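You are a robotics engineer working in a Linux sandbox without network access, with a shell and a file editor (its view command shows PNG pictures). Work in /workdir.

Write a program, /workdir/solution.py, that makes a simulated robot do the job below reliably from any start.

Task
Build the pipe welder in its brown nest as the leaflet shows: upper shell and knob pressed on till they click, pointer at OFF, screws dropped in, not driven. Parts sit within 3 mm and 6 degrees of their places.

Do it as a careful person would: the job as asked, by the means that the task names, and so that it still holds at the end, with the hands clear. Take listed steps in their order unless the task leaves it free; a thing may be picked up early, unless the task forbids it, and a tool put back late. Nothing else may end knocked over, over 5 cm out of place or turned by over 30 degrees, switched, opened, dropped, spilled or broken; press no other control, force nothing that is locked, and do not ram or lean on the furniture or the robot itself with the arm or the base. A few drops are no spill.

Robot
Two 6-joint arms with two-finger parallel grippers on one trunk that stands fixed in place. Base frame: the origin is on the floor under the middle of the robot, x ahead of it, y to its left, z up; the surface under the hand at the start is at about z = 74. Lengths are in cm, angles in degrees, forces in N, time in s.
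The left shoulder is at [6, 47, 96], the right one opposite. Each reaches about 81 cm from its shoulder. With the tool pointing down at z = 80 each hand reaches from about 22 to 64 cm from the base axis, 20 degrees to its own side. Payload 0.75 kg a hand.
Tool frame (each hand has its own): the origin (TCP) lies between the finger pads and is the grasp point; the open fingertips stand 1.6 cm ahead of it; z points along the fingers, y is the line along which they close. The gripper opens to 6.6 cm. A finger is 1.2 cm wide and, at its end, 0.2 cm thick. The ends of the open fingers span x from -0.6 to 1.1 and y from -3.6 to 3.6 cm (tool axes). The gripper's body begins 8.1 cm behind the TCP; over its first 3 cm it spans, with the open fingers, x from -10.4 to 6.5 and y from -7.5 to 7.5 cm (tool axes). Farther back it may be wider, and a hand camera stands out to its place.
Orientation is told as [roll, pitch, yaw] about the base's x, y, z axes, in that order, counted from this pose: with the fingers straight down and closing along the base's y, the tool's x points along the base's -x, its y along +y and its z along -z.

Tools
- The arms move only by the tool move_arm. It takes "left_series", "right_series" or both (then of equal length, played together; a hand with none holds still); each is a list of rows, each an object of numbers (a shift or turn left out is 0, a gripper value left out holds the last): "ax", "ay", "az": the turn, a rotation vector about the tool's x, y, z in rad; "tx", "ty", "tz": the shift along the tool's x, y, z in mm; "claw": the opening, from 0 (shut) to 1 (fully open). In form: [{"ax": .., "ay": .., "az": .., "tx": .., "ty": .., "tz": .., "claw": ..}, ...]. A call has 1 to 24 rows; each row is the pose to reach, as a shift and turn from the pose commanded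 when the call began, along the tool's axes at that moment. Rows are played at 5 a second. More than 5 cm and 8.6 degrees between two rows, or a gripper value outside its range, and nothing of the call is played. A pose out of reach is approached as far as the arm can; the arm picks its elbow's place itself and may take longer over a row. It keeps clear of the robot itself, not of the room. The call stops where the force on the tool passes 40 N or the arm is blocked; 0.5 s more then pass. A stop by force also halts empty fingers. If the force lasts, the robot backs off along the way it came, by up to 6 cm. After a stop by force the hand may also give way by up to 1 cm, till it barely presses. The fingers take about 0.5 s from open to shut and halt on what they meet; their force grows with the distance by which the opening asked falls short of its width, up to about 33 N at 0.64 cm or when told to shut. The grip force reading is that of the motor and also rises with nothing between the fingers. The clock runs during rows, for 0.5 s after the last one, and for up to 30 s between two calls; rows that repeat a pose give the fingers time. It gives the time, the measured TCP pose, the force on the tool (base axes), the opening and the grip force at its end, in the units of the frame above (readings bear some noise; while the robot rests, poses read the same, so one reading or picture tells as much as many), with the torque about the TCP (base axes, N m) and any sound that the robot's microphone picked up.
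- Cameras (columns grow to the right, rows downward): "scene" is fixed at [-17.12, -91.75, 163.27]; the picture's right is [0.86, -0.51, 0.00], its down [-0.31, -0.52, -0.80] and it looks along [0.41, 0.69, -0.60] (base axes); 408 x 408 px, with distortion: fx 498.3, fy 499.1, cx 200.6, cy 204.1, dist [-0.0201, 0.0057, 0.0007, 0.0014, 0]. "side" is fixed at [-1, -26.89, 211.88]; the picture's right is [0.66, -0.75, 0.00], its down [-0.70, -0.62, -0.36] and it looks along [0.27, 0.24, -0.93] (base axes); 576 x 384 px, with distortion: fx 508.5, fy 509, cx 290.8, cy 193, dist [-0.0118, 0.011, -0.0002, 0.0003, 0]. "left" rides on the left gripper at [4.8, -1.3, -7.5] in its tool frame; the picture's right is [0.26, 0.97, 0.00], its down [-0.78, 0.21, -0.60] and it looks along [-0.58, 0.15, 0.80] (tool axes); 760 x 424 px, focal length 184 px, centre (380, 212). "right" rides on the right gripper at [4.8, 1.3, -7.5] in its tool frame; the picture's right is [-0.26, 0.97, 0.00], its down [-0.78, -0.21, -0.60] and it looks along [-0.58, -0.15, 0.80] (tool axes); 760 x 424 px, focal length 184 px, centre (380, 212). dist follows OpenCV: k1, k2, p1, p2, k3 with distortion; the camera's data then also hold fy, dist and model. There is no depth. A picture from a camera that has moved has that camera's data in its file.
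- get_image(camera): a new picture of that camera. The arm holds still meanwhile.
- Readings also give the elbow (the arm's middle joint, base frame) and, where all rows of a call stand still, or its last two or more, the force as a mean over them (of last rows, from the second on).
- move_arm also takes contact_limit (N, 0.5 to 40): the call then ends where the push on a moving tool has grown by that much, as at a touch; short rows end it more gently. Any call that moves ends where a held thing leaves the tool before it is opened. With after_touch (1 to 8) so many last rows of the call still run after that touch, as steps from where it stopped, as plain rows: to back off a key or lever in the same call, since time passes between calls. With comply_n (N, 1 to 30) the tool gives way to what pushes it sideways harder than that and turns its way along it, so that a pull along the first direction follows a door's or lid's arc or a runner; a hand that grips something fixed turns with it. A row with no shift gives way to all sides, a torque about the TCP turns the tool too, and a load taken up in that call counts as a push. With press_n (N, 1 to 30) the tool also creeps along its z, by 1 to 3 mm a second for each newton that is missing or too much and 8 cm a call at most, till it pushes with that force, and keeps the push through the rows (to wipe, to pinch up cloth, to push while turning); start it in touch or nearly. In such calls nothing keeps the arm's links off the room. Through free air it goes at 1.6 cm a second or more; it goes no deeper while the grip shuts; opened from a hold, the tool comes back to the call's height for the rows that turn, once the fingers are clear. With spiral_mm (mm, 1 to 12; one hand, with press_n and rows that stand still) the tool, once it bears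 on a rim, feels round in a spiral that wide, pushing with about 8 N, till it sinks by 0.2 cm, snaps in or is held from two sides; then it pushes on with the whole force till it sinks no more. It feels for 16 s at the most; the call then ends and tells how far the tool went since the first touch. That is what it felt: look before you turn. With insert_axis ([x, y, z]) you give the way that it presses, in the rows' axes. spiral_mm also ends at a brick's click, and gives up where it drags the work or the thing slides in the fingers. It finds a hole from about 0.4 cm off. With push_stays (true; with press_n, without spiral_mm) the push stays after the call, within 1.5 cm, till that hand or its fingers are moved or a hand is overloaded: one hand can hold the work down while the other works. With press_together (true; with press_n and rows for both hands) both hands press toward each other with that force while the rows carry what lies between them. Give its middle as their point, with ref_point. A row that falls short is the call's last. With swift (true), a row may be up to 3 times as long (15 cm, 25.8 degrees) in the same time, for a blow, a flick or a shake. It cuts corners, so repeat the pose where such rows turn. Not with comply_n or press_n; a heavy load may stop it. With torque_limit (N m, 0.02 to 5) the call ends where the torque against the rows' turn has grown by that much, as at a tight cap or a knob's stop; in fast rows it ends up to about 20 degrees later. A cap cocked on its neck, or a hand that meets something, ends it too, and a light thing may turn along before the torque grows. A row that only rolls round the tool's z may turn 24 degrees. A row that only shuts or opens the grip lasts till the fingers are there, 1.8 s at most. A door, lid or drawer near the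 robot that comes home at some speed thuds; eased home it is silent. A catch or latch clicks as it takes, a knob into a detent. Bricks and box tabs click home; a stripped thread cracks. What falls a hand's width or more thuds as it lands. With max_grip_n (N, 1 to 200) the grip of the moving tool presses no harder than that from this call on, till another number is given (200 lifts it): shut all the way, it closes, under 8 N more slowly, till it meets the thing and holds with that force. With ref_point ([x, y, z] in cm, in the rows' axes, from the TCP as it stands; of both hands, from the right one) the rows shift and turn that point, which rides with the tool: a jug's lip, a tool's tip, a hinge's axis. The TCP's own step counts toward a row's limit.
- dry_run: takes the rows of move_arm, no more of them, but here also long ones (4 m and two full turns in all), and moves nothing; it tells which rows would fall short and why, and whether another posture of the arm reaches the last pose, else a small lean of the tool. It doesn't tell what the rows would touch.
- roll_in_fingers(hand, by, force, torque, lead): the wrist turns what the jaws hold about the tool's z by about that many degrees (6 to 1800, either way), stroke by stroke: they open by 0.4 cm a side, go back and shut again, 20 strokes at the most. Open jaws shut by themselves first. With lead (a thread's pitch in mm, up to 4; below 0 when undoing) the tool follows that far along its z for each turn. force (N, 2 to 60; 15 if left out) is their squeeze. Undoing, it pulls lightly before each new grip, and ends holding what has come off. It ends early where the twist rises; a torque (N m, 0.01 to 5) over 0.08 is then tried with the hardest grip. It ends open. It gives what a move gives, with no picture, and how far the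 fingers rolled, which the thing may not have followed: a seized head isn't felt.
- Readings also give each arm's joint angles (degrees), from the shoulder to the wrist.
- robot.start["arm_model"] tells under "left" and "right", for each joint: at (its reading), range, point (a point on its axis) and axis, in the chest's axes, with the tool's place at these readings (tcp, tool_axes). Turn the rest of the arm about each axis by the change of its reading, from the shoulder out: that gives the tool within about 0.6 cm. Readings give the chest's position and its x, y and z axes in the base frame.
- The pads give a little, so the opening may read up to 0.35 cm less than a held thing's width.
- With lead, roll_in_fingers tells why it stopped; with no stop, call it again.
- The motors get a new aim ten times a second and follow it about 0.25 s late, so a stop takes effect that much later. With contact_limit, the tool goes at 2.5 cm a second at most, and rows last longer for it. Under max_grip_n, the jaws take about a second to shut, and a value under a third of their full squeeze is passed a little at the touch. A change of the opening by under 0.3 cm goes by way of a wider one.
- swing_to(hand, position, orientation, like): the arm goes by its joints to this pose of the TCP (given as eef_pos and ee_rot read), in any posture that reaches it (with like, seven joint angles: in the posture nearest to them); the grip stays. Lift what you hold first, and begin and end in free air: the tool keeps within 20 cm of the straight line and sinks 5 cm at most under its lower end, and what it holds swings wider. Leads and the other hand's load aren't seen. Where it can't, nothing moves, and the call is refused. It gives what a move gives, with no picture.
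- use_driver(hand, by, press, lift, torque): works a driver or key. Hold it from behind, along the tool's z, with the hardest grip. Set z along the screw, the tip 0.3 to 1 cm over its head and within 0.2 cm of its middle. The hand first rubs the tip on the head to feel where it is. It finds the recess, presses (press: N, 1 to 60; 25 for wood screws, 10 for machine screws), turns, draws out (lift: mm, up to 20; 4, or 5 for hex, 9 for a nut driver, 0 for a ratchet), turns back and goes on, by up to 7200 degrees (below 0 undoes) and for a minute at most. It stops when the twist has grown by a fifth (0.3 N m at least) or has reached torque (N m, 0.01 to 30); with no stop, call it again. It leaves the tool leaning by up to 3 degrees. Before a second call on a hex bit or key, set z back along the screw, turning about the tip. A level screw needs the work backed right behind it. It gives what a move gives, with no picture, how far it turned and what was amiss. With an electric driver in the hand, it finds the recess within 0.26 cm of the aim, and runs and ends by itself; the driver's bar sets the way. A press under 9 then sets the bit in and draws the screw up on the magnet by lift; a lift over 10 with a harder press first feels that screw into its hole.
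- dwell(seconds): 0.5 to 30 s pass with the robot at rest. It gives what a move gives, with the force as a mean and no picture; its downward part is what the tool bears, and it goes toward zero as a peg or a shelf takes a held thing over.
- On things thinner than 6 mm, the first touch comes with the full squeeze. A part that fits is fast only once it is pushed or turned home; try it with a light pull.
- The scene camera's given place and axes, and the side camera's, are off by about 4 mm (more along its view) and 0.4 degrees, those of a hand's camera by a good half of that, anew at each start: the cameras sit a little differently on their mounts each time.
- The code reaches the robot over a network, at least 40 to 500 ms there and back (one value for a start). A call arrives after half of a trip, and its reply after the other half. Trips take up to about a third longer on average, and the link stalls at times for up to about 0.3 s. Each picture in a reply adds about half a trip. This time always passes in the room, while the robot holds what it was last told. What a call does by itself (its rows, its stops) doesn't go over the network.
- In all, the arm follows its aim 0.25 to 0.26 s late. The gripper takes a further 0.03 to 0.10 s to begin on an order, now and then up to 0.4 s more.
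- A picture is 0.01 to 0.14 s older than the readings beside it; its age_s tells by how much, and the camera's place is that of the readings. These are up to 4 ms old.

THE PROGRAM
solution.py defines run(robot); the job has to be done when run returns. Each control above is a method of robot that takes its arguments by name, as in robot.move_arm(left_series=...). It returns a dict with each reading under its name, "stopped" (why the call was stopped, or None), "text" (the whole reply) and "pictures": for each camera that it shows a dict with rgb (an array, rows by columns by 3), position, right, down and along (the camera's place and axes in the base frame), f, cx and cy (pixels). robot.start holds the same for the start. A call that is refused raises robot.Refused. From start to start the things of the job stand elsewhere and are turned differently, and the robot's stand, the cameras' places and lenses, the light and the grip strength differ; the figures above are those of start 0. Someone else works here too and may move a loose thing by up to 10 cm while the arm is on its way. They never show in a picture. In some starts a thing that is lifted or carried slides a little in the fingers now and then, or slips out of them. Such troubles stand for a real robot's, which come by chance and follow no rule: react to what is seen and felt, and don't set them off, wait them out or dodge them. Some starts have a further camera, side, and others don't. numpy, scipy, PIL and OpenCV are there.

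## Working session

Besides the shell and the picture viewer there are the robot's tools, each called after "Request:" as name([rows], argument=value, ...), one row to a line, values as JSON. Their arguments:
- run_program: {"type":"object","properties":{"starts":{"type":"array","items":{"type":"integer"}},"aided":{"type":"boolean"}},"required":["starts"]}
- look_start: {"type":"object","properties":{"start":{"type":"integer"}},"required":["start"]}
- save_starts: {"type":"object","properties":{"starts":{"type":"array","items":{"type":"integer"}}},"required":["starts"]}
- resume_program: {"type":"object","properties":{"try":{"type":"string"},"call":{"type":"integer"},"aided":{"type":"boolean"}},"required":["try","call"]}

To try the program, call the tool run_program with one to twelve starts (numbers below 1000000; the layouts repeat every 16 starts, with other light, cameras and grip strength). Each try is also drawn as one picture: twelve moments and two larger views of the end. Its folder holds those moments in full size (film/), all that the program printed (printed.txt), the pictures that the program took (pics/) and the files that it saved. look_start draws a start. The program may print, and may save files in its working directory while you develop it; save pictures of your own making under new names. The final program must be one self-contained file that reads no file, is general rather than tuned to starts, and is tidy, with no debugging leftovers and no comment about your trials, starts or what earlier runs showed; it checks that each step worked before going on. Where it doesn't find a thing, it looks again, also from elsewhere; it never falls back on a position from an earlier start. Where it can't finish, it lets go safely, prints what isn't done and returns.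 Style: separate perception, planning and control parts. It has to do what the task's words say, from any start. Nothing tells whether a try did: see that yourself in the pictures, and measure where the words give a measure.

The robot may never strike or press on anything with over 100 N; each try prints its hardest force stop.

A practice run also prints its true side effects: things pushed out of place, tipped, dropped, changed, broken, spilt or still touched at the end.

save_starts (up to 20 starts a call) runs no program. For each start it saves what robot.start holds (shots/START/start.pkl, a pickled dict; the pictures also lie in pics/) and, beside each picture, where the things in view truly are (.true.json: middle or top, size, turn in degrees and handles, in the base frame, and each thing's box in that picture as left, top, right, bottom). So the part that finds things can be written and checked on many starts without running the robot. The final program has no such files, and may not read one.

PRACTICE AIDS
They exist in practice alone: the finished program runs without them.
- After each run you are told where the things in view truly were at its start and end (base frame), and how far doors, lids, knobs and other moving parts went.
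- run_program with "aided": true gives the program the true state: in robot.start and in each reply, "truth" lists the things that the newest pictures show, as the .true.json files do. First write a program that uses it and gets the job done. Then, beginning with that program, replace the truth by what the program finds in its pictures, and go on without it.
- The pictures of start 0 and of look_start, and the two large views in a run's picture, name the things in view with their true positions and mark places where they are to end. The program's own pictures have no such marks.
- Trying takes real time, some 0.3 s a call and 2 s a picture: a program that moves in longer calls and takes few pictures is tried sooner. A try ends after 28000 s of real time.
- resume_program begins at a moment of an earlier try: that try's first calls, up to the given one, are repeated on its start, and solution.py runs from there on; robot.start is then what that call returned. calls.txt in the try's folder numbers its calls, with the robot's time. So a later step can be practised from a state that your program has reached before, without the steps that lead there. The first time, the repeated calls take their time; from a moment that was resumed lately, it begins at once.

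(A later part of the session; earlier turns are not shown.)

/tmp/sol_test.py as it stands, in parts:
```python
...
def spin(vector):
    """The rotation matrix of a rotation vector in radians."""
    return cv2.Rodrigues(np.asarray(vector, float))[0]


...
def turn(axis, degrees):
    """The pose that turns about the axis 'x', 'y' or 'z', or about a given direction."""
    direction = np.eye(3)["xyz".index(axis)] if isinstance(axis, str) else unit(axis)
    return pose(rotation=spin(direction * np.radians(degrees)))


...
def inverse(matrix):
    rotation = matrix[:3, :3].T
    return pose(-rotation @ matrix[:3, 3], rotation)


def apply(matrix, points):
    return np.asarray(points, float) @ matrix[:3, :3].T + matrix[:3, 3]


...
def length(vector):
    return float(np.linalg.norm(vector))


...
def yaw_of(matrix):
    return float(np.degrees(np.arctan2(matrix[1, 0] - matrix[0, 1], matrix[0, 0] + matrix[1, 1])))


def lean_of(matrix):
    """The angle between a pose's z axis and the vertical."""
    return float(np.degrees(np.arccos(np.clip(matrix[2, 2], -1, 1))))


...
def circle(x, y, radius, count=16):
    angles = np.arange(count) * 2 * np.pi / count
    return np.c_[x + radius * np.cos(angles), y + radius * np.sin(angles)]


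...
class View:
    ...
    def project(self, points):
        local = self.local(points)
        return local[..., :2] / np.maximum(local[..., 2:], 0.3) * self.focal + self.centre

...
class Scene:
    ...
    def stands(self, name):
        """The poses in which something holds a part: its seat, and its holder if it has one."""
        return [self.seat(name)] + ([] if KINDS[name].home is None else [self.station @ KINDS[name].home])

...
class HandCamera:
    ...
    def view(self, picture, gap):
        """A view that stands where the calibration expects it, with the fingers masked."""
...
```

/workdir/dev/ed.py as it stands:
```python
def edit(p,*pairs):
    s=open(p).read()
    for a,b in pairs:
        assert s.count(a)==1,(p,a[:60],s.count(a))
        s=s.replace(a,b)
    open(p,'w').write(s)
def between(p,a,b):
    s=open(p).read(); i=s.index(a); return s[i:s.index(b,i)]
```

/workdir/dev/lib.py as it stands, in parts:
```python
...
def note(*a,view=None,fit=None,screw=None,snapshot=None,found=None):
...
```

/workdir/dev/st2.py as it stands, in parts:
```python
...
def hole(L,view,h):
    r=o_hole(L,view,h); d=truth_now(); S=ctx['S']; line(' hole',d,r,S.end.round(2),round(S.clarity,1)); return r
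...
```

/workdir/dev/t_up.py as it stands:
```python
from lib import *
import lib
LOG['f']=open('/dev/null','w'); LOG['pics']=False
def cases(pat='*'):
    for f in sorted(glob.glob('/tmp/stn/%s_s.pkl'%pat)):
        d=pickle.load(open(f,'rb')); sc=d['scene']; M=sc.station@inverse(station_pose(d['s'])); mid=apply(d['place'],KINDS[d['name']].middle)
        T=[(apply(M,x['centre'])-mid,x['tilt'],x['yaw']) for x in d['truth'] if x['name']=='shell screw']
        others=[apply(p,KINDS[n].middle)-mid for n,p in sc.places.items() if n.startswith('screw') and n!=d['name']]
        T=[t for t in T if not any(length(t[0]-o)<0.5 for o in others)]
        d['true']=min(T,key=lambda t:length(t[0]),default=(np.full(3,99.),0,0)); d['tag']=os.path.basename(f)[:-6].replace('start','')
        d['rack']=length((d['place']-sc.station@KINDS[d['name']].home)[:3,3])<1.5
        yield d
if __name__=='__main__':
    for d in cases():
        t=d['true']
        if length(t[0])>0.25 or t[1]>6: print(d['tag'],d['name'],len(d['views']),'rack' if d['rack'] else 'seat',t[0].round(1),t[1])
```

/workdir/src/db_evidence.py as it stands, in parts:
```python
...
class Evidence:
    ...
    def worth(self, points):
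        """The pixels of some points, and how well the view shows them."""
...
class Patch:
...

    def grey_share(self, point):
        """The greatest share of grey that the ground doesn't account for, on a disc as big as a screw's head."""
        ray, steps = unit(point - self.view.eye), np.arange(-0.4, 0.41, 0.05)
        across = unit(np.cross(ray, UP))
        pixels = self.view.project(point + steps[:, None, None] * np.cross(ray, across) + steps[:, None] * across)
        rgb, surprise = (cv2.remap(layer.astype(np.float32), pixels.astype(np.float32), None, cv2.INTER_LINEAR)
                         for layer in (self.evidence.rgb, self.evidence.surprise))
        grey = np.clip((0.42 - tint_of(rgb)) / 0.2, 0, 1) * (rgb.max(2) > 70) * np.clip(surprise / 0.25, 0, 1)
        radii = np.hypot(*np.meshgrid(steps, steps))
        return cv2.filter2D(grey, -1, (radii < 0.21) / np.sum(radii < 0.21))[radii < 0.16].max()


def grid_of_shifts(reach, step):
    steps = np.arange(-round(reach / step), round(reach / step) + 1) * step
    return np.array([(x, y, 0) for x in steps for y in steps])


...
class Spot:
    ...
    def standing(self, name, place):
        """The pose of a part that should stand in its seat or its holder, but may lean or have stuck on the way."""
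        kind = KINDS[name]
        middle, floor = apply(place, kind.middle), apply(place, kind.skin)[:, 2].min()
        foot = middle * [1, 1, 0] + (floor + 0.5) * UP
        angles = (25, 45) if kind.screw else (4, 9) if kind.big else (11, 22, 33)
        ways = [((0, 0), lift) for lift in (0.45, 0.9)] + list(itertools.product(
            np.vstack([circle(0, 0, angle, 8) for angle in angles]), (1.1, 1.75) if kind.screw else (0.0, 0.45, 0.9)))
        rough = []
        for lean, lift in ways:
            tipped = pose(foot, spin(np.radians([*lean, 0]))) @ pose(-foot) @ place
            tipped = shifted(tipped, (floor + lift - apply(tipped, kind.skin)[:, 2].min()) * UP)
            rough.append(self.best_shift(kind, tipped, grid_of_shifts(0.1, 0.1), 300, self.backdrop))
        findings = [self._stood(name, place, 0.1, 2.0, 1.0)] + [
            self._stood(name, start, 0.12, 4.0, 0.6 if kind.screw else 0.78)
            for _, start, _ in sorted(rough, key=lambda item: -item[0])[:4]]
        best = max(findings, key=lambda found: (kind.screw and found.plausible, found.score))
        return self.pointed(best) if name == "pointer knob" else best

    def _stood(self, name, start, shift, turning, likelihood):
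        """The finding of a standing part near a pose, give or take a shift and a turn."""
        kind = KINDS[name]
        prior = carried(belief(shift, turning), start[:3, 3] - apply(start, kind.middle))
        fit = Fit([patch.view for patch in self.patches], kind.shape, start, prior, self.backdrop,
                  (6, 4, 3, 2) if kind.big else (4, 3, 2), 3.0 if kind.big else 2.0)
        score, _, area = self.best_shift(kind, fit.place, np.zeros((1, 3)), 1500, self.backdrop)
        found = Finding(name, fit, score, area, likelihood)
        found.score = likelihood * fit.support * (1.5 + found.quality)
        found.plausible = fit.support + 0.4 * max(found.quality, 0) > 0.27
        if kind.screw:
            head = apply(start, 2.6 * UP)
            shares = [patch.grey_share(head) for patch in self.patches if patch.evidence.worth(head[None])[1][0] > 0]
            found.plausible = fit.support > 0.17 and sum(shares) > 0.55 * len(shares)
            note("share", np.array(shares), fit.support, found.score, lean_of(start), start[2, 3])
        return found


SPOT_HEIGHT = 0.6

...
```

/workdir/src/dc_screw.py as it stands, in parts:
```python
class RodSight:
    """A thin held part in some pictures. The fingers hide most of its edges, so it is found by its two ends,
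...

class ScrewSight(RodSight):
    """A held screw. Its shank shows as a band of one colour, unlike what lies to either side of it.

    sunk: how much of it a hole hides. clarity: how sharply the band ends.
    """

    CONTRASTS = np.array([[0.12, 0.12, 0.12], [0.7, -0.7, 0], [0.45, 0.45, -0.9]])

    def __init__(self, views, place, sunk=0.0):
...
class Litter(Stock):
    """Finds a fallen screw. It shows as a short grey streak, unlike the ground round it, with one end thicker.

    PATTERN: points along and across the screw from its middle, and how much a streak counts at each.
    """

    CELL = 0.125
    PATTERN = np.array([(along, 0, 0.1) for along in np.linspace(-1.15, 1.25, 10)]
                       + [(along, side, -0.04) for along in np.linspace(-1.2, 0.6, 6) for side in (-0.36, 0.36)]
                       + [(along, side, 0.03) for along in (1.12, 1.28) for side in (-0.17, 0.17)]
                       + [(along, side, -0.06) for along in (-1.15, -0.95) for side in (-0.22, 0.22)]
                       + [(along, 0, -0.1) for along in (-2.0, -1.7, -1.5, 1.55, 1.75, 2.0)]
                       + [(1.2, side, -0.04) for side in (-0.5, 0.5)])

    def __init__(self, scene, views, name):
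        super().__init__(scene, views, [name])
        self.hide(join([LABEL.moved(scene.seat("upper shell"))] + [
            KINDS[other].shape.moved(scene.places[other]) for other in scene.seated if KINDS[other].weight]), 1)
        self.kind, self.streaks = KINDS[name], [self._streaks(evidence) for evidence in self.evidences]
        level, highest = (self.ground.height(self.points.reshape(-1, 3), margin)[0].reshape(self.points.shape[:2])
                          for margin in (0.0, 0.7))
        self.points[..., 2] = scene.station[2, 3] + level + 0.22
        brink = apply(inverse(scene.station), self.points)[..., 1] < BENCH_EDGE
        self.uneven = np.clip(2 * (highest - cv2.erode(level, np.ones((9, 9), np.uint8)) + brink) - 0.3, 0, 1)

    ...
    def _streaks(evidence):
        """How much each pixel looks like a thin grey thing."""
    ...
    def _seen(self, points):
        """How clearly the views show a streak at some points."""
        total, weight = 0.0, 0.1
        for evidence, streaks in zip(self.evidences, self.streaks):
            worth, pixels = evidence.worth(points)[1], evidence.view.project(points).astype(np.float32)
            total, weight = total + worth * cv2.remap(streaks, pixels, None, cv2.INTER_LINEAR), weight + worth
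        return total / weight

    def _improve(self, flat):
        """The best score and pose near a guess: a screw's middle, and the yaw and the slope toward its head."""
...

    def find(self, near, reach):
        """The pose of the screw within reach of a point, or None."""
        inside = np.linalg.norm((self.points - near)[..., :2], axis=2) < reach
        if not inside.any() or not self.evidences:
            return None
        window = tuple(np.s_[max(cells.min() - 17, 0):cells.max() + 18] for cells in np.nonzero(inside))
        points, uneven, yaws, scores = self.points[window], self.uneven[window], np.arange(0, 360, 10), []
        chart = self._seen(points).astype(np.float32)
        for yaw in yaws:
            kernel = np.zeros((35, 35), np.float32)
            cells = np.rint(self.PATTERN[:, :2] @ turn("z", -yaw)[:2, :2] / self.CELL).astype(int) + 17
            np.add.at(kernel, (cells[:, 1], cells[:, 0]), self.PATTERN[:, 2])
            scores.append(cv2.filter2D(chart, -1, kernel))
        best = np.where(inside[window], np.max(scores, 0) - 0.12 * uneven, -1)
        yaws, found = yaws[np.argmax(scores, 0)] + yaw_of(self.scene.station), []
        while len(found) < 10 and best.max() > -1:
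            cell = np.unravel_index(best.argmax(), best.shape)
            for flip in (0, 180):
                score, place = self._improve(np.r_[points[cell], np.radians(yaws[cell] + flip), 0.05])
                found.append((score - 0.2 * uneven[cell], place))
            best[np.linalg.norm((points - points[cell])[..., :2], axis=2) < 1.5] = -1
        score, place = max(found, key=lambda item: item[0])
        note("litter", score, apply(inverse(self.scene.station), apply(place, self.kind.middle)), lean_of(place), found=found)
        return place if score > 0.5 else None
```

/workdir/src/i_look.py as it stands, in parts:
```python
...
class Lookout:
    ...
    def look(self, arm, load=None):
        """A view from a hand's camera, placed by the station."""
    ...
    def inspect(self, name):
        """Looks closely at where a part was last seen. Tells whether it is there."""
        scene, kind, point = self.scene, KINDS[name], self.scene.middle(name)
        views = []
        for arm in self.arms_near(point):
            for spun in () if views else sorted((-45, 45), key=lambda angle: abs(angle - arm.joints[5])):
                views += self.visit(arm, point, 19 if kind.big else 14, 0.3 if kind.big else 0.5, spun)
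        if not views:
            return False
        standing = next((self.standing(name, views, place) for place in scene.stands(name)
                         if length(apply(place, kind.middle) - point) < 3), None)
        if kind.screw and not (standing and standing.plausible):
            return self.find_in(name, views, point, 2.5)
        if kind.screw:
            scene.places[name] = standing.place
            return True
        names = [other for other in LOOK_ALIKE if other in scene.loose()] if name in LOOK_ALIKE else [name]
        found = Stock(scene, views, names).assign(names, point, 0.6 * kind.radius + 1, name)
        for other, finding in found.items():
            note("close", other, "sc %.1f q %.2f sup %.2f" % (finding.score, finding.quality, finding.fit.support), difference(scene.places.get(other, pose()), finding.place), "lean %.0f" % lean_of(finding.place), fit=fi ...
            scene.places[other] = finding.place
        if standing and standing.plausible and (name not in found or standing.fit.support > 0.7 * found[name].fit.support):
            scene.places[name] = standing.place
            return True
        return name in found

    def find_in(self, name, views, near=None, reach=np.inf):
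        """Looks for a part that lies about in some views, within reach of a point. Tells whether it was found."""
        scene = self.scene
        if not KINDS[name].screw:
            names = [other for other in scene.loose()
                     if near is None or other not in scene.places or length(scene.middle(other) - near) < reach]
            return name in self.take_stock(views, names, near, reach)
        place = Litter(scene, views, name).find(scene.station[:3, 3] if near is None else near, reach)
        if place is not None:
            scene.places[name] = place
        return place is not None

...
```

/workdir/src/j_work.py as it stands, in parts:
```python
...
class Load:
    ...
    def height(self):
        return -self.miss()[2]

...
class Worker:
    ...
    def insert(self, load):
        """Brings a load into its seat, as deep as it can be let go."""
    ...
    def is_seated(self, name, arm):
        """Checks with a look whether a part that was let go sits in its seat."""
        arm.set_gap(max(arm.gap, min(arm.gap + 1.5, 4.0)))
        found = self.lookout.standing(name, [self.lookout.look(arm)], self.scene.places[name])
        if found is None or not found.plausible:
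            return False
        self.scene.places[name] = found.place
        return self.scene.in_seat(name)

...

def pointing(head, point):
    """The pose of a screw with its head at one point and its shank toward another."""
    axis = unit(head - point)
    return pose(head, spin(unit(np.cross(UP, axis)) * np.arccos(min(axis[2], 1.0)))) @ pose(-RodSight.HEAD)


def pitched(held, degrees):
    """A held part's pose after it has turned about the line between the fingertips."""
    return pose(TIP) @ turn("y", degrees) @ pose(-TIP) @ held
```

```bash
cd /workdir; cat dev/sol_drop.py; cat dev/sol_scr.py; cat dev/sol_full.py; cat build.py; cat /tmp/pk.py
```

```text
import sys; sys.path.insert(0,'/workdir/dev')
import lib, traceback
from lib import *
lib.ATTEMPTS=7
class Late(BaseException): pass
def run(robot):
    s,R=dev_robot(robot); k=Lookout(R); k.prepare(); w=Worker(k); bad=[]
    inner=lib.note
    def timed(*a,**kw):
        inner(*a,**kw)
        if a[0]=='ATTEMPT' and LOG['clock']>2200: raise Late()
    lib.note=timed
    aim=Worker.aim_screw
    def dropping(self,load):
        if load.name=='screw 5' and not LOG.get('dropped'):
            LOG['dropped']=1; arm=load.arm
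            if s%3==1:
                aim(self,load); arm.glide(shifted(load.tool_at(load.kind.entry+.8),self.scene.station[:3,:3]@[-1.2,0,0]))
            if s%3==2:
                arm.travel(blend(arm.tool,load.tool_at(load.kind.entry+1.2),.6),None,CRUISE+2)
            note('DEVDROP',apply(inverse(self.scene.station),apply(arm.tool,TIP)))
            arm.set_gap(1.4); arm.set_gap(0.15); load.check_hold()
        return aim(self,load)
    Worker.aim_screw=dropping
    for n in KINDS:
        try: ok=w.install(n)
        except Late: bad.append('late '+n); break
        except Exception:
            note('CRASH',traceback.format_exc()); ok=False; w.upset=True
        dev_truth(R,k.scene,n,s); note('STEP',n,ok,'cpu',time.process_time())
        if not ok:
            bad.append(n); w.withdraw()
            if n.endswith('shell') or len(bad)>2: break
    w.withdraw(); print('bad',bad)
import sys; sys.path.insert(0,'/workdir/dev')
import lib, traceback
from lib import *
lib.ATTEMPTS=5
class Late(BaseException): pass
def run(robot):
    s,R=dev_robot(robot); k=Lookout(R); k.prepare(); w=Worker(k); bad=[]
    inner=lib.note
    def timed(*a,**kw):
        inner(*a,**kw)
        if a[0] in('ATTEMPT','TRY') and LOG['clock']>950: raise Late()
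    lib.note=timed
    for n in KINDS:
        if not (n.endswith('shell') or n[:5] in('screw','dial ','point')): continue
        try: ok=w.install(n)
        except Late: bad.append('late '+n); break
        except Exception:
            note('CRASH',traceback.format_exc()); ok=False; w.upset=True
        dev_truth(R,k.scene,n,s); note('STEP',n,ok,'cpu',time.process_time())
        if not ok:
            bad.append(n); w.withdraw()
            if n.endswith('shell') or len(bad)>2: break
    print('bad',bad)
import sys; sys.path.insert(0,'/workdir/dev')
import lib, traceback
from lib import *
lib.ATTEMPTS=7
class Late(BaseException): pass
def run(robot):
    s,R=dev_robot(robot); k=Lookout(R); k.prepare(); w=Worker(k); bad=[]
    inner=lib.note
    def timed(*a,**kw):
        inner(*a,**kw)
        if a[0]=='ATTEMPT' and LOG['clock']>2100: raise Late()
    lib.note=timed
    for n in KINDS:
        try: ok=w.install(n)
        except Late: bad.append('late '+n); break
        except Exception:
            note('CRASH',traceback.format_exc()); ok=False; w.upset=True
        dev_truth(R,k.scene,n,s); note('STEP',n,ok,'cpu',time.process_time())
        if not ok:
            bad.append(n); w.withdraw()
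            if n.endswith('shell') or len(bad)>2: break
    w.withdraw(); print('bad',bad)
"""src/*.py -> solution.py, without the development notes"""
import ast,glob,sys,builtins,symtable
out=[]
for f in sorted(glob.glob('/workdir/src/*.py')):
    text=open(f).read(); lines=text.split('\n'); drop=set()
    for node in ast.walk(ast.parse(text)):
        dev=(isinstance(node,ast.Expr) and isinstance(node.value,ast.Call) and getattr(node.value.func,'id','')=='note'
             or isinstance(node,ast.Assign) and getattr(node.targets[0],'id','')=='trace'
             or isinstance(node,ast.AugAssign) and getattr(node.target,'id','')=='trace')
        if dev: drop|=set(range(node.lineno-1,node.end_lineno))
    out.append('\n'.join(l for i,l in enumerate(lines) if i not in drop).strip('\n'))
text='\n\n\n'.join(out)+'\n'; compile(text,'solution.py','exec')
top=symtable.symtable(text,'s','exec'); defined={s.get_name() for s in top.get_symbols() if s.is_assigned() or s.is_imported() or s.is_namespace()}; used=set()
def walk(t):
    for s in t.get_symbols():
        if s.is_referenced() and (s.is_global() or t is top): used.add(s.get_name())
        elif t is not top and t.get_type()=='function' and s.is_local() and not s.is_referenced() and not s.is_parameter() and s.get_name()!='_' and not any(s.get_name() in c.get_identifiers() for c in t.get_children()): print('unused local',t.get_name(),s.get_name())
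    for c in t.get_children(): walk(c)
walk(top)
print('undefined',used-defined-set(dir(builtins)),'unused',defined-used)
print('long',[(i+1,len(l)) for i,l in enumerate(text.split('\n')) if len(l)>120])
open(sys.argv[1] if len(sys.argv)>1 else '/workdir/solution.py','w').write(text); print(len(text.split('\n')),'lines')
import sys; sys.path.insert(0,'/workdir/dev')
from lib import *
for d in sorted(sum([glob.glob('/workdir/runs/%s_start*'%r) for r in sys.argv[1:]],[])):
    run=os.path.basename(d); L=open(d+'/log.txt',errors='ignore').read().split('\n')
    ev={}; plan=None; near=None; cur=None
    for l in L:
        m=re.match(r'\d+ c(\d+) PLAN (screw \d) (\w+) (\S+) (\S+)',l)
        if m: plan=m.groups(); cur=None
        m=re.match(r'\d+ c(\d+) near (screw \d) \S+ \[(.*)\] (\S+)',l)
        if m: near=np.array(m[3].split(),float)
        m=re.match(r'\d+ c(\d+) grip (screw \d) (\S+) (\S+)',l)
        if m and plan and plan[3]=='0.55' and int(plan[4])<45: cur=ev[int(m[1])]={'plan':plan,'near':near,'gap':m[3],'grip':m[4],'J':0,'rod':None,'tries':''}
        if cur is not None:
            if ' jammed ' in l: cur['J']+=1
            m=re.match(r'\d+ c(\d+) rod (\S+) \[(.*)\] (\S+) (\S+)',l)
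            if m and cur['rod'] is None: cur['rod']=m[3]+' cl '+m[4]+' lean '+m[5]
            m=re.match(r'\d+ c(\d+) TRY screw \d (\w+)',l)
            if m: cur['tries']+=m[2][0]
            if 'MISHAP' in l: cur['tries']+='!'
            if 'ATTEMPT' in l: cur=None
    n=-1; prev=None
    for k,kw,o in replies(run):
        if o is None: continue
        n+=1
        t=o.get('truth'); t=t['things'] if isinstance(t,dict) else t or []
        if n in ev:
            e=ev[n]; h=e['plan'][2]; T=tool_of(o,h); tip=apply(T,TIP)
            S=sorted([x for x in t if x['name']=='shell screw'],key=lambda x:length(x['centre']-tip))[:1]
            P=sorted([x for x in prev if x['name']=='shell screw'],key=lambda x:length(x['centre']-tip))[:1]
            if S and P:
                y=unit(T[:3,1]*[1,1,0]); x=np.cross(y,UP); x=x*np.sign(x@T[:3,2]); B=np.array([x,y,UP])
                print(run[:3],run[9:],n,e['plan'][1][-1],h[0],e['plan'][4],'miss',(B@e['near']).round(2),'moved',(B@(np.array(S[0]['centre'])-P[0]['centre'])).round(2),'tilt',P[0]['tilt'],S[0]['tilt'],e['gap'],e['grip'],'J'*e['J'],e['rod'],e['tries'])
        if t: prev=t
```

```bash
cd /workdir; sed -n 186,272p src/b_shapes.py; cat /tmp/up.txt | grep -v " OK " | head -70
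```

```text
class Kind:
    """What the leaflet says of a part, and how it can be held.

    seat: its place in the lower shell's frame. entry: the height over the seat at which it begins to go in.
    turns: how many turns about its axis look alike. grips: the fingertips' middle, the direction in which
    they close (a yaw) and the width between them. spare: grips that serve only to set it down elsewhere.
    bite: where a grip's point lies from the fingertips, in the tool's axes. flips: whether both its ends are alike.
    home: its stand in the station's frame, if it has one. nose: the point that has to find the way in.
    slant: how far a part without a chamfer is tipped, so that one edge goes in first.
    drop: how far over its seat it may be let go. buttons: the points at which it is pressed till it clicks.
    crown: the point at which it is pressed if it sticks on the way down. weight: what the hand feels of it, in N.
    sure: the height over the seat at which it is surely in.
    """

    def __init__(self, shape, seat, entry, turns, grips, spare=(), home=None, nose=(0, 0, 0), slant=0.0, drop=0.0,
                 buttons=(), crown=None, bite=(0, 0, 0), flips=False, weight=0.0, sure=None):
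        self.shape, self.seat, self.entry, self.turns = SHAPES[shape], flat_pose(*seat), entry, turns
        self.grips, self.spare, self.slant, self.drop, self.buttons = grips, list(spare), slant, drop, buttons
        self.crown, self.bite, self.flips, self.weight = crown, np.array(bite, float), flips, weight
        self.home, self.nose = None if home is None else flat_pose(*home), np.array(nose, float)
        self.low, self.high = self.shape.corners().min(0), self.shape.corners().max(0)
        self.middle = (self.low + self.high) / 2
        self.radius = length(self.high - self.low) / 2
        self.footprint = 0.6 * np.sort(self.high - self.low)[1:].prod()
        self.big, self.screw, self.stem = self.radius > 4, shape == "screw", shape.endswith("indicator")
        self.sure, self.stands = sure or entry - 0.35, home is None
        self.skin = self.shape.skin(0.5 if self.big else 0.2)
        self.colours = self.shape.main_colours()

    def alike(self, flipped=False):
        """The turns after which the part looks the same; if flipped, also those that swap its ends."""
        turns = [turn("z", 360 * k / self.turns) for k in range(self.turns)]
        flip = pose(self.middle) @ turn("x", 180) @ pose(-self.middle)
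        return turns + [flip @ other for other in turns if flipped and self.flips]

    def offset(self, place, other):
        """How a pose of the part lies from another: sideways, upward, and turned."""
        shift = apply(place, self.middle) - apply(other, self.middle)
        return length(shift[:2]), shift[2], min(angle_between(place @ alike, other) for alike in self.alike(True))

    def sides(self):
        """The ways in which the part can lie, upright first, each with how many turns then look alike."""
        if self.big:
            return [(pose(), 1)]
        yaws = {1: (0, 90, 180, 270), 2: (0, 90)}.get(self.turns, (0,))
        return ([(pose(), self.turns)] + [(turn("x", 90) @ turn("z", yaw), 1) for yaw in yaws]
                + [(turn("x", 180), self.turns)] * (not self.flips))


ROUND = 24
SHELL_IN_NEST = flat_pose(8.245, 0.0, 1.04)
STEM_GRIP = [((0, 0, 1.95), 0, 0.42)]
KINDS = {
    "lower shell": Kind("lower shell", (0, 0, 0), 0.9, 1,
                        [((-0.2, 2.74, 1.0), 90, 3.55), ((-4.86, -1.6, 1.0), 0, 4.37)]),
    "red indicator": Kind("red indicator", (-3.92, 2.15, 0), 0.79, ROUND, STEM_GRIP, home=(28.2, 3.5, 0.8), drop=0.2),
    "green indicator": Kind("green indicator", (-3.92, 3.48, 0), 0.79, ROUND, STEM_GRIP, home=(23.6, 3.5, 0.8), drop=0.2),
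    "lamp keeper": Kind("lamp keeper", (-3.92, 2.815, 0.83, 3), 2.0, 2, [((0, 0, 0.45), 0, 1.2)],
                        [((0, 0, 0.5), 90, 2.6)], drop=0.4),
    "mica shield": Kind("mica shield", (-5.98, 2.81, FLOOR), 1.12, 2, [((0, 0, 1.9), 0, 0.19)],
                        [((0, 0, 1.6), 90, 3.16)], home=(34.95, 14.2, 0.6), slant=2.5, drop=0.1, flips=True),
    "dial thermostat": Kind("dial thermostat", (-4.955, -2.275, FLOOR), 0.76, 1, [((0, -0.5, 0.95), 0, 1.9)],
                            [((0, -0.49, 2.6), yaw, 0.6) for yaw in range(0, 180, 30)], slant=2.5),
    "shaft bush": Kind("shaft bush", (-4.955, -2.765, 1.8), 2.65, ROUND, [((0, 0, 0.45), 0, 1.4)], drop=1.2,
                       flips=True),
    "terminal block": Kind("terminal block", (-0.64, 2.7, FLOOR), 0.65, 2,
                           [((0, 0, 1.05), 0, 1.58), ((0, 0, 1.5), 90, 2.18)], slant=3, crown=(0, 0, 1.98)),
    "blue capacitor": Kind("blue capacitor", (1.2, 2.7, FLOOR), 0.67, 2,
                           [((0, 0, 1.3), 90, 1.76), ((0, 0, 1.45), 0, 0.76)], slant=4, flips=True,
                           crown=(0, 0, 1.96)),
    "rocker switch": Kind("rocker switch", (3.42, 4.22, 1.2, 90), 0.66, 1,
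                          [((-0.5, 0, 0.8), 90, 1.88), ((-0.15, 0, 0.8), 0, 1.82)], crown=(0.1, 0, 1.29)),
    "mains inlet": Kind("mains inlet", (6.5, 2.485, 1.2), 0.66, 1,
                        [((0.01, 0, 0.6), 0, 1.48), ((-0.36, 0, 0.8), 90, 1.88)], crown=(0.2, 0, 1.29)),
    "heater unit": Kind("heater unit", (-15.07, 2.78, 0.03), 1.26, 1, [((2.6, 0, 1.7), 90, 5.38)], nose=(8.4, 0, 0.6),
                        crown=(5.7, 0, 3.48), weight=2.0, sure=0.24),
    "upper shell": Kind("upper shell", (0, 0, 1.89), 0.8, 1,
                        [((-0.3, 2.74, 0.45), 90, 3.55), ((-4.86, -1.6, 0.45), 0, 4.37)], nose=(-2.5, 0.5, 0), drop=0.05,
                        buttons=[(-3.3, 1.8, 1.91), (0.5, 3.2, 1.91), (-4.9, -1.0, 1.91), (-5.2, 3.0, 1.91)]),
    "pointer knob": Kind("pointer knob", (-4.955, -2.775, 3.85), 0.65, 1, [((0, 0, 1.1), 90, 0.56)]
                         + [((0, 0, 0.35), yaw, 2.6) for yaw in (0, 45, 90, 135)], buttons=[(0, 0, 1.6)]),
}
KINDS.update({"screw %d" % (number + 1): Kind("screw", hole + (1.86,), 1.95, ROUND, [((0, 0, 2.56), 0, 0.55)],
                                              [((0, 0, 1.1), 0, 0.3), ((0, 0, 0.5), 0, 0.3)],
                                              home=(3.5 * (number - 2), 13.52, 0.4), drop=0.7, bite=(-0.25, 0, -0.55))
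              for number, hole in enumerate(SCREW_HOLES)})
031_44_0240 2 R [-0.2 -0.2  0.3] 2 in 0.56 on 0.40 wedged 0.76[-0.3 -0.3  0.5] lean 0.64 lie 0.48/0.07
031_46_0425 2 S [-4.  -1.3 -4.1] 86 in 0.03 on 0.15[ 1.7 -0.5  3.6] wedged 0.12 lean 0.14 lie 0.32/0.06
031_46_0429 2 R [-22.4  -3.3  -1.6] 86 in -0.08 on -0.07 wedged -0.08 lean -0.06[-0.   0.1  0. ] lie 0.25/-0.00
031_47_0430 2 S [ 0.8 -0.9  0.7] 85 in 0.34 on 0.08 wedged 0.19 lean 0.19 lie 0.84/1.10
031_47_0434 2 R [-12.6  -7.5   3.2] 85 in -0.07 on -0.06 wedged -0.06 lean -0.05[-0.   0.1  0. ] lie 0.27/0.07
031_47_0562 2 S [ 0.6 -0.6  1.3] 46 in 0.40 on 0.43 wedged 0.42 lean 0.89[ 0.6 -0.6  1.3] lie 0.51/0.76
031_47_0567 2 S [ 0.6 -0.6  1.3] 46 in 0.38 on 0.33 wedged 0.43 lean 0.96[ 0.6 -0.6  1.3] lie 0.74/0.81
031_47_0572 2 S [ 0.6 -0.6  1.3] 46 in 0.37 on 0.39 wedged 0.41 lean 0.94[ 0.6 -0.6  1.3] lie 0.76/0.73
031_48_0404 2 S [ 2.6  3.5 -3.1] 86 in 0.03 on 0.13[-1.5  1.5  1.9] wedged 0.00 lean -0.05 lie 0.22/-0.13
031_48_0408 2 R [99. 99. 99.] 0 in -0.05 on -0.06 wedged -0.03[ 0.4 -0.3  0.2] lean -0.06 lie 0.26/0.04
031_48_0431 2 S [ 2.6  3.5 -3.1] 86 in 0.04 on 0.16[-1.5  1.5  1.9] wedged -0.00 lean -0.05 lie 0.19/-0.18
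031_48_0435 2 R [99. 99. 99.] 0 in -0.05 on -0.05 wedged -0.05[ 0.4 -0.1  0.2] lean -0.06 lie 0.25/0.02
031_53_0436 2 R [-13.5  -6.3   2.4] 1 in -0.08 on -0.10 wedged -0.09 lean -0.05[-0.1 -0.   0. ] lie 0.33/0.34
031_55_0295 2 R [-0.1  0.2  0.3] 2 in 0.70 on 0.39 wedged 0.73[-0.2  0.2  0.5] lean 0.71 lie 0.50/0.25
032_56_1026 1 S [ 0.2 -0.2  0.7] 85 in 0.40 on 0.51[0.6 0.3 1.9] wedged 0.47 lean 0.47 lie 0.92/1.02
032_57_0835 2 S [ 7.3  5.2 -4. ] 86 in 0.03 on 0.16[-0.6 -2.3 -1.9] wedged 0.06 lean -0.00 lie 0.29/0.10
032_57_0839 2 R [-2.8 -1.3 -1.6] 86 in -0.07 on -0.01 wedged 0.01[ 0.3 -0.6  0.2] lean -0.04 lie 0.34/0.03
032_57_0898 1 S [ 0.5 -1.1  0.6] 82 in 0.26 on 0.33[-1.8 -2.4 -1.9] wedged 0.32 lean 0.25 lie 0.68/0.49
032_57_0902 2 S [ 0.5 -1.1  0.6] 82 in 0.21 on 0.34 wedged 0.38 lean 0.43[-0.  -0.1  0.7] lie 0.71/0.49
032_57_0911 2 S [ 0.5 -1.1  0.6] 82 in 0.21 on 0.24 wedged 0.41 lean 0.42[-0.  -0.1  0.7] lie 0.62/0.39
032_57_0920 2 S [ 0.5 -1.1  0.6] 82 in 0.20 on 0.27 wedged 0.42 lean 0.43[-0.  -0.1  0.7] lie 0.63/0.34
032_57_0929 2 S [ 0.5 -1.1  0.6] 82 in 0.21 on 0.32 wedged 0.39 lean 0.39[-0.  -0.1  0.7] lie 0.72/0.54
032_57_0938 2 S [ 0.5 -1.1  0.6] 82 in 0.22 on 0.26 wedged 0.41 lean 0.43[-0.  -0.1  0.7] lie 0.69/0.56
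032_58_0681 2 R [-0.2  0.1  0.3] 4 in 0.64 on 0.36 wedged 0.68[-0.4  0.2  0.5] lean 0.66 lie 0.41/-0.09
032_58_0699 2 R [-0.2  0.2  0.4] 7 in 0.58 on 0.47 wedged 0.72[-0.4  0.3  0.5] lean 0.66 lie 0.48/0.20
032_58_0720 2 R [-0.2  0.1  0.5] 3 in 0.50 on 0.48 wedged 0.73[-0.3  0.1  0.8] lean 0.71 lie 0.51/0.27
032_58_0841 2 S [-0.   1.2  1.8] 0 in 0.03 on 0.82[-0.   1.1  1.9] wedged 0.12 lean 0.20 lie 0.52/0.42
032_58_0849 2 S [-0.   1.2  1.8] 0 in 0.05 on 0.82[-0.   1.1  1.9] wedged 0.31 lean 0.22 lie 0.39/0.15
032_58_0853 2 R [-10.1  -5.3   4.3] 0 in -0.06 on 0.14[-2.1 -2.5 -0.4] wedged -0.07 lean -0.05 lie 0.41/0.23
032_60_0889 2 S [99. 99. 99.] 0 in 0.01 on 0.05 wedged 0.06[0.5 0.2 0.2] lean 0.00 lie 0.23/-0.05
032_60_0893 2 R [99. 99. 99.] 0 in 0.62 on 0.25 wedged 0.54 lean 0.56 lie 0.39/0.16
032_61_0853 2 R [-0.2  0.6  0.2] 0 in -0.01 on 0.34 wedged 0.65[-0.2  0.6  0.2] lean 0.39 lie 0.42/0.16
032_61_0863 2 R [-0.2  0.6  0.2] 0 in -0.03 on 0.37 wedged 0.63[-0.2  0.6  0.2] lean 0.37 lie 0.38/-0.04
032_61_0872 2 R [-0.2  0.6  0.2] 0 in -0.02 on 0.34 wedged 0.64[-0.2  0.6  0.2] lean 0.37 lie 0.35/0.07
032_61_0881 2 R [-0.2  0.6  0.2] 0 in -0.03 on 0.32 wedged 0.64[-0.2  0.6  0.2] lean 0.38 lie 0.38/0.11
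032_61_0890 2 R [-0.2  0.6  0.2] 0 in -0.02 on 0.37 wedged 0.66[-0.2  0.6  0.5] lean 0.33 lie 0.37/-0.07
032_61_0899 2 R [-0.2  0.6  0.2] 0 in -0.03 on 0.33 wedged 0.64[-0.2  0.6  0.2] lean 0.37 lie 0.38/-0.05
032_61_1009 2 S [-4.9 -0.  -3. ] 86 in 0.07 on 0.02 wedged 0.09[ 0.7 -0.6  0.5] lean 0.04 lie 0.25/0.13
032_61_1013 2 R [-0.2 11.1  0.2] 0 in -0.07 on 0.30[-2.1 -2.5 -0.4] wedged -0.07 lean -0.07 lie 0.49/0.51
032_62_0754 2 S [ 4.   2.7 -2. ] 0 in 0.03 on 0.07[-1.9  1.6  2. ] wedged 0.05 lean 0.04 lie 0.20/-0.13
032_62_0758 2 R [-6.1 -3.8  0.5] 0 in -0.06 on 0.19[-1.9 -2.  -0.4] wedged -0.02 lean -0.00 lie 0.33/-0.07
032_62_0820 2 S [ 4.   2.7 -2. ] 0 in 0.04 on 0.07[ 1.2  0.3 -1.9] wedged 0.05 lean 0.02 lie 0.27/-0.14
032_62_0824 2 R [-6.1 -3.8  0.5] 0 in -0.06 on 0.14[-1.9 -2.1 -0.4] wedged -0.00 lean -0.00 lie 0.36/0.10
032_63_0573 2 S [ 4.9 -4.3 -4. ] 86 in 0.06 on 0.19[ 0.8  2.5 -1.9] wedged 0.03 lean 0.01 lie 0.37/0.15
032_63_0577 2 R [ -3.7 -14.7  -1.6] 86 in -0.03 on -0.02 wedged -0.04 lean 0.00[-0.   0.1  0.1] lie 0.38/0.06
032_64_0744 2 S [ 6.2  4.5 -4.1] 86 in 0.03 on 0.05[-0.5 -1.5  1.8] wedged 0.04 lean -0.01 lie 0.22/-0.06
032_64_0748 2 R [-3.9 -2.  -1.6] 86 in -0.06 on 0.14[-2.1 -2.4 -0.4] wedged -0.06 lean -0.05 lie 0.43/0.26
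032_66_0915 2 S [99. 99. 99.] 0 in 0.05 on 0.07 wedged 0.06 lean 0.09[-0.2  0.1  1. ] lie 0.23/-0.20
032_66_0919 2 R [ 0.3 -4.8 -1.4] 95 in -0.06 on 0.03[-1.9 -2.1 -0.4] wedged -0.00 lean -0.04 lie 0.38/0.08
032_67_0749 2 S [0.1 1.3 1.9] 0 in 0.08 on 0.83[0.1 1.2 1.9] wedged 0.14 lean 0.20 lie 0.55/0.51
032_67_0759 2 S [0.1 1.3 1.9] 0 in 0.09 on 0.89[0.1 1.2 1.9] wedged 0.11 lean 0.19 lie 0.54/0.47
032_67_0768 2 S [0.1 1.3 1.9] 0 in 0.13 on 0.75[0.1 1.4 1.9] wedged 0.12 lean 0.14 lie 0.52/0.47
032_67_0777 2 S [0.1 1.3 1.9] 0 in 0.13 on 0.77[0.1 1.2 1.9] wedged 0.17 lean 0.13 lie 0.39/0.06
032_67_0781 2 R [-10.   -5.2   4.3] 0 in -0.04 on 0.23[-2.  -2.5 -0.4] wedged -0.05 lean -0.03 lie 0.38/0.16
```

```bash
cd /workdir; cat > /tmp/e1.py <<'EOF'
import sys; sys.path.insert(0,'/workdir/dev')
from ed import *
p='/workdir/src/dc_screw.py'
edit(p,
('''    """Finds a fallen screw. It shows as a short grey streak, unlike the ground round it, with one end thicker.

    PATTERN: points along and across the screw from its middle, and how much a streak counts at each.
''','''    """Finds a screw that isn't held. It shows as a short grey streak, unlike the ground round it, with one end thicker.

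    PATTERN: points along and across a lying screw from its middle, and how much a streak counts at each.
'''),
('''        self.kind, self.streaks = KINDS[name], [self._streaks(evidence) for evidence in self.evidences]
''','''        self.kind, self.stands = KINDS[name], scene.stands(name)
        self.streaks = [self._streaks(evidence) for evidence in self.evidences]
'''))
s=open(p).read()
i=s.index('    def find(self, near, reach):')
s=s[:i]+'''    def _lying(self, window, inside):
        """The best score and pose of a screw that lies in a part of the grid."""
        points, uneven, yaws, scores = self.points[window], self.uneven[window], np.arange(0, 360, 10), []
        chart = self._seen(points).astype(np.float32)
        for yaw in yaws:
            kernel = np.zeros((35, 35), np.float32)
            cells = np.rint(self.PATTERN[:, :2] @ turn("z", -yaw)[:2, :2] / self.CELL).astype(int) + 17
            np.add.at(kernel, (cells[:, 1], cells[:, 0]), self.PATTERN[:, 2])
            scores.append(cv2.filter2D(chart, -1, kernel))
        best = np.where(inside, np.max(scores, 0) - 0.12 * uneven, -1)
        yaws, found = yaws[np.argmax(scores, 0)] + yaw_of(self.scene.station), []
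        while len(found) < 10 and best.max() > -1:
            cell = np.unravel_index(best.argmax(), best.shape)
            for flip in (0, 180):
                score, place = self._improve(np.r_[points[cell], np.radians(yaws[cell] + flip), 0.05])
                found.append((score - 0.2 * uneven[cell], place))
            best[np.linalg.norm((points - points[cell])[..., :2], axis=2) < 1.5] = -1
        return max(found, key=lambda item: item[0])

    def _standing(self, heads, axes=UP):
        """The best score and pose among some standing screws. A head shows as a disc, a bare shank as a band."""
        axes, drops = np.broadcast_to(axes, heads.shape), np.linspace(0.35, 2.45, 8)
        shanks = heads[:, None] - drops[:, None] * axes[:, None]
        below, own = self.ground.height(shanks.reshape(-1, 3), 0.0)
        bare, scores = (own > below + 0.05).reshape(len(heads), -1), []
        for evidence, streaks in zip(self.evidences, self.streaks):
            def seen(points):
                return cv2.remap(streaks, evidence.view.project(points).astype(np.float32), None, cv2.INTER_LINEAR)

            rays = heads - evidence.view.eye
            rays /= np.linalg.norm(rays, axis=1, keepdims=True)
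            slant = np.linalg.norm(np.cross(rays, axes), axis=1, keepdims=True)
            across = np.cross(rays, axes) / (slant + 1e-6)
            plane, flank = np.stack([across, np.cross(across, rays)], 1), 0.36 * across[:, None]
            disc = seen(heads[:, None] + np.r_[[(0, 0)], circle(0, 0, 0.15, 4)] @ plane).mean(1)
            ring = np.sort(seen(heads[:, None] + circle(0, 0, 0.48, 8) @ plane), 1)[:, :-1].mean(1)
            band = seen(shanks) - 0.35 * (1 + seen(shanks + flank) + seen(shanks - flank))
            band *= bare * (evidence.worth(shanks)[1] > 0) * (drops * slant > 0.25) * np.sqrt(slant)
            scores.append(np.ma.array(0.5 * disc - 0.35 * ring + 0.14 * band.sum(1), mask=evidence.worth(heads)[1] == 0))
        scores = np.ma.array(scores)
        witnesses = np.minimum((scores.count(0) + 1) / (min(len(scores), 2) + 1), 1)
        scores = (scores.mean(0) + scores.min(0)).filled(0) / 2 * witnesses
        best = scores.argmax()
        return scores[best], pointing(heads[best], heads[best] - axes[best])

    def _on_end(self, window, inside):
        """The best score and pose of a screw that stands on its tip in a part of the grid."""
        heads = self.points[window] + RodSight.HEAD - 0.2 * UP
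        likely = np.argsort(-self._seen(heads)[inside])[:2000]
        return self._standing(heads[inside][likely])

    def _askew(self, stand):
        """The best score and pose of a screw that has stuck in a hole's wall, or leans on its rim."""
        head, rim = apply(stand, RodSight.HEAD), self.ground.height(stand[None, :3, 3], 0.4)
        stuck = np.vstack([head + grid_of_shifts(0.8, 0.1) + lift * UP for lift in (0.25, 0.45)])
        axes = np.array([spin(np.radians([*lean, 0]))[:, 2] for angle in (12, 24, 36, 48)
                         for lean in circle(0, 0, angle, 16)] * 4)
        leaning = apply(stand, (rim[0] - rim[1]) * UP) + axes * np.repeat([1.4, 1.7, 2.0, 2.3], len(axes) // 4)[:, None]
        return max(self._standing(stuck), self._standing(leaning, axes), key=lambda item: item[0])

    def in_hole(self, stand):
        """How well the views bear out a screw that stands in a hole as it should."""
        heads = apply(stand, RodSight.HEAD) + grid_of_shifts(0.15, 0.05)
        return self._standing(np.vstack([heads + lift * UP for lift in (-0.1, 0, 0.1)]))[0]

    def find(self, near, reach):
        """The pose of the screw within reach of a point, or None. One that stands also looks like one that lies."""
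        inside = np.linalg.norm((self.points - near)[..., :2], axis=2) < reach
        if not inside.any() or not self.evidences:
            return None
        window = tuple(np.s_[max(cells.min() - 17, 0):cells.max() + 18] for cells in np.nonzero(inside))
        found = [self._on_end(window, inside[window])]
        for stand in self.stands:
            if length((stand[:3, 3] - near)[:2]) < reach + 0.5:
                found += [(self.in_hole(stand) + self.TRUST, stand), self._askew(stand)]
        score, place = max(found, key=lambda item: item[0])
        note("upright", np.array([item[0] for item in found]), apply(inverse(self.scene.station), apply(place, self.kind.middle)), lean_of(place))
        if score > 0.55:
            return place
        score, place = self._lying(window, inside[window])
        note("litter", score, apply(inverse(self.scene.station), apply(place, self.kind.middle)), lean_of(place))
        return place if score > 0.5 else None
'''
s=s.replace('''    CELL = 0.125
    PATTERN''','''    CELL, TRUST = 0.125, 0.13
    PATTERN''').replace('''how much a streak counts at each.
''','''how much a streak counts at each.
    TRUST: what is added to the score of a screw that stands in its hole.
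''')
w=open('/workdir/src/j_work.py').read()
pt=w[w.index('def pointing('):w.index('def pitched(')]
w=w.replace(pt,''); open('/workdir/src/j_work.py','w').write(w)
s=s.replace('class ScrewSight(RodSight):',pt+'class ScrewSight(RodSight):')
open(p,'w').write(s)

p='/workdir/src/db_evidence.py'
s=open(p).read()
s=s[:s.index('    def grey_share')].rstrip('\n')+'\n\n\n'+s[s.index('def grid_of_shifts'):]
s=s[:s.index('        if kind.screw:\n            head = apply(start')]+s[s.index('        return found\n\n\nSPOT_HEIGHT'):]
open(p,'w').write(s)
edit(p,
('angles = (25, 45) if kind.screw else (4, 9)','angles = (4, 9)'),
('(1.1, 1.75) if kind.screw else (0.0, 0.45, 0.9)','(0.0, 0.45, 0.9)'),
('''            self._stood(name, start, 0.12, 4.0, 0.6 if kind.screw else 0.78)
            for _, start, _ in sorted(rough, key=lambda item: -item[0])[:4]]
        best = max(findings, key=lambda found: (kind.screw and found.plausible, found.score))
''','''            self._stood(name, start, 0.12, 4.0, 0.78) for _, start, _ in sorted(rough, key=lambda item: -item[0])[:4]]
        best = max(findings, key=lambda found: found.score)
'''))
edit('/workdir/src/i_look.py',
('''        if not views:
            return False
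        standing''','''        if not views:
            return False
        if kind.screw:
            return self.find_in(name, views, point, 2.5)
        standing'''),
('''        if kind.screw and not (standing and standing.plausible):
            return self.find_in(name, views, point, 2.5)
        if kind.screw:
            scene.places[name] = standing.place
            return True
''',''),
('''        """Looks for a part that lies about in some views, within reach of a point. Tells whether it was found."""''',
 '''        """Looks for a loose part in some views, within reach of a point. Tells whether it was found."""'''))
edit('/workdir/src/j_work.py',
('''        found = self.lookout.standing(name, [self.lookout.look(arm)], self.scene.places[name])
''','''        views, place = [self.lookout.look(arm)], self.scene.places[name]
        if KINDS[name].screw:
            score = Litter(self.scene, views, name).in_hole(place)
            note("seated", score)
            return score > 0.47
        found = self.lookout.standing(name, views, place)
'''))
EOF
python /tmp/e1.py
cat > dev/t_up3.py <<'EOF'
from t_up import *
bad=0
for d in cases(sys.argv[1] if len(sys.argv)>1 else '*'):
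    t=d['true']; sc=d['scene']; t0=time.time(); L=Litter(sc,d['views'],d['name']); mid=apply(d['place'],[0,0,1.36])
    p=L.find(mid,2.5); s=L.in_hole(d['place']); ok=length(t[0])<0.25 and t[1]<7
    if p is None: r='None'; good=length(t[0][:2])>2.5
    else:
        e=apply(p,[0,0,1.36])-mid; r='%s %d'%(e.round(1),lean_of(p)); good=length(e-t[0])<0.33 and abs(lean_of(p)-t[1])<15
    if not good or (len(d['views'])==1 and (s>0.47)!=ok) or not ok and p is not None: print('   ' if good else 'BAD',d['tag'],len(d['views']),'R' if d['rack'] else 'S',t[0].round(1),t[1],'->',r,'in %.2f'%s,'%.1fs'%(time.time()-t0))
EOF
cd dev; (python t_up3.py '031*' > /tmp/u1.txt 2>&1 &) ; python t_up3.py '032*' > /tmp/u2.txt 2>&1; sleep 5; cat /tmp/u1.txt /tmp/u2.txt
```

```text
    031_44_0240 2 R [-0.2 -0.2  0.3] 2 -> [-0.2 -0.2  0.5] 0 in 0.53 0.8s
    031_47_0430 2 S [ 0.8 -0.9  0.7] 85 -> [ 0.7 -0.9  0.8] 87 in 0.36 1.0s
    031_47_0562 2 S [ 0.6 -0.6  1.3] 46 -> [ 0.6 -0.6  1.3] 47 in 0.41 0.7s
    031_47_0567 2 S [ 0.6 -0.6  1.3] 46 -> [ 0.6 -0.6  1.3] 47 in 0.39 0.7s
    031_47_0572 2 S [ 0.6 -0.6  1.3] 46 -> [ 0.6 -0.6  1.3] 47 in 0.38 0.7s
BAD 031_52_0277 1 S [-0.2 -0.  -0.1] 4 -> [-0.2  0.3  0.8] 109 in 0.41 0.6s
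BAD 031_55_0295 2 R [-0.1  0.2  0.3] 2 -> [0. 0. 0.] 0 in 0.68 0.8s
    032_56_1026 1 S [ 0.2 -0.2  0.7] 85 -> [ 0.1 -0.2  0.8] 87 in 0.39 0.5s
BAD 032_57_0717 1 S [-0.   0.  -0.1] 0 -> [ 0.7 -2.9  0.8] 87 in 0.00 0.5s
BAD 032_57_0898 1 S [ 0.5 -1.1  0.6] 82 -> [-2.1 -0.7  0.8] 87 in 0.28 0.6s
BAD 032_57_0902 2 S [ 0.5 -1.1  0.6] 82 -> [ 0.2 -0.7  0.8] 87 in 0.23 1.0s
BAD 032_57_0911 2 S [ 0.5 -1.1  0.6] 82 -> [-0.1 -0.5  0.8] 87 in 0.25 1.0s
BAD 032_57_0920 2 S [ 0.5 -1.1  0.6] 82 -> [-0.1 -0.5  0.8] 87 in 0.24 1.0s
BAD 032_57_0929 2 S [ 0.5 -1.1  0.6] 82 -> [ 0.1 -0.6  0.8] 87 in 0.25 0.9s
BAD 032_57_0938 2 S [ 0.5 -1.1  0.6] 82 -> [ 0.1 -0.6  0.8] 72 in 0.25 0.9s
BAD 032_58_0681 2 R [-0.2  0.1  0.3] 4 -> [0. 0. 0.] 0 in 0.62 0.7s
    032_58_0699 2 R [-0.2  0.2  0.4] 7 -> [-0.3  0.3  0.5] 0 in 0.56 0.7s
    032_58_0720 2 R [-0.2  0.1  0.5] 3 -> [-0.1  0.1  0.5] 0 in 0.49 0.7s
    032_58_0841 2 S [-0.   1.2  1.8] 0 -> [-0.1  1.2  2. ] 0 in 0.04 0.7s
    032_58_0849 2 S [-0.   1.2  1.8] 0 -> [-0.1  1.2  2. ] 0 in 0.05 0.7s
BAD 032_59_0780 1 S [ 0.1  0.1 -0.1] 1 -> [-0.2 -0.2  1. ] 127 in 0.40 0.5s
BAD 032_60_0893 2 R [99. 99. 99.] 0 -> [0. 0. 0.] 0 in 0.61 0.8s
    032_61_0853 2 R [-0.2  0.6  0.2] 0 -> [-0.2  0.6  0.2] 0 in -0.00 0.7s
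    032_61_0863 2 R [-0.2  0.6  0.2] 0 -> [-0.2  0.6  0.5] 0 in -0.03 0.7s
    032_61_0872 2 R [-0.2  0.6  0.2] 0 -> [-0.2  0.6  0.5] 0 in -0.02 0.7s
    032_61_0881 2 R [-0.2  0.6  0.2] 0 -> [-0.2  0.6  0.5] 0 in -0.03 0.8s
    032_61_0890 2 R [-0.2  0.6  0.2] 0 -> [-0.2  0.6  0.5] 0 in -0.02 0.7s
    032_61_0899 2 R [-0.2  0.6  0.2] 0 -> [-0.2  0.6  0.5] 0 in -0.03 0.7s
    032_67_0749 2 S [0.1 1.3 1.9] 0 -> [0.1 1.3 2. ] 0 in 0.08 0.8s
    032_67_0759 2 S [0.1 1.3 1.9] 0 -> [0.1 1.3 2. ] 0 in 0.09 0.9s
    032_67_0768 2 S [0.1 1.3 1.9] 0 -> [0.1 1.4 2. ] 0 in 0.13 0.8s
    032_67_0777 2 S [0.1 1.3 1.9] 0 -> [0.1 1.3 2. ] 0 in 0.13 0.9s
```

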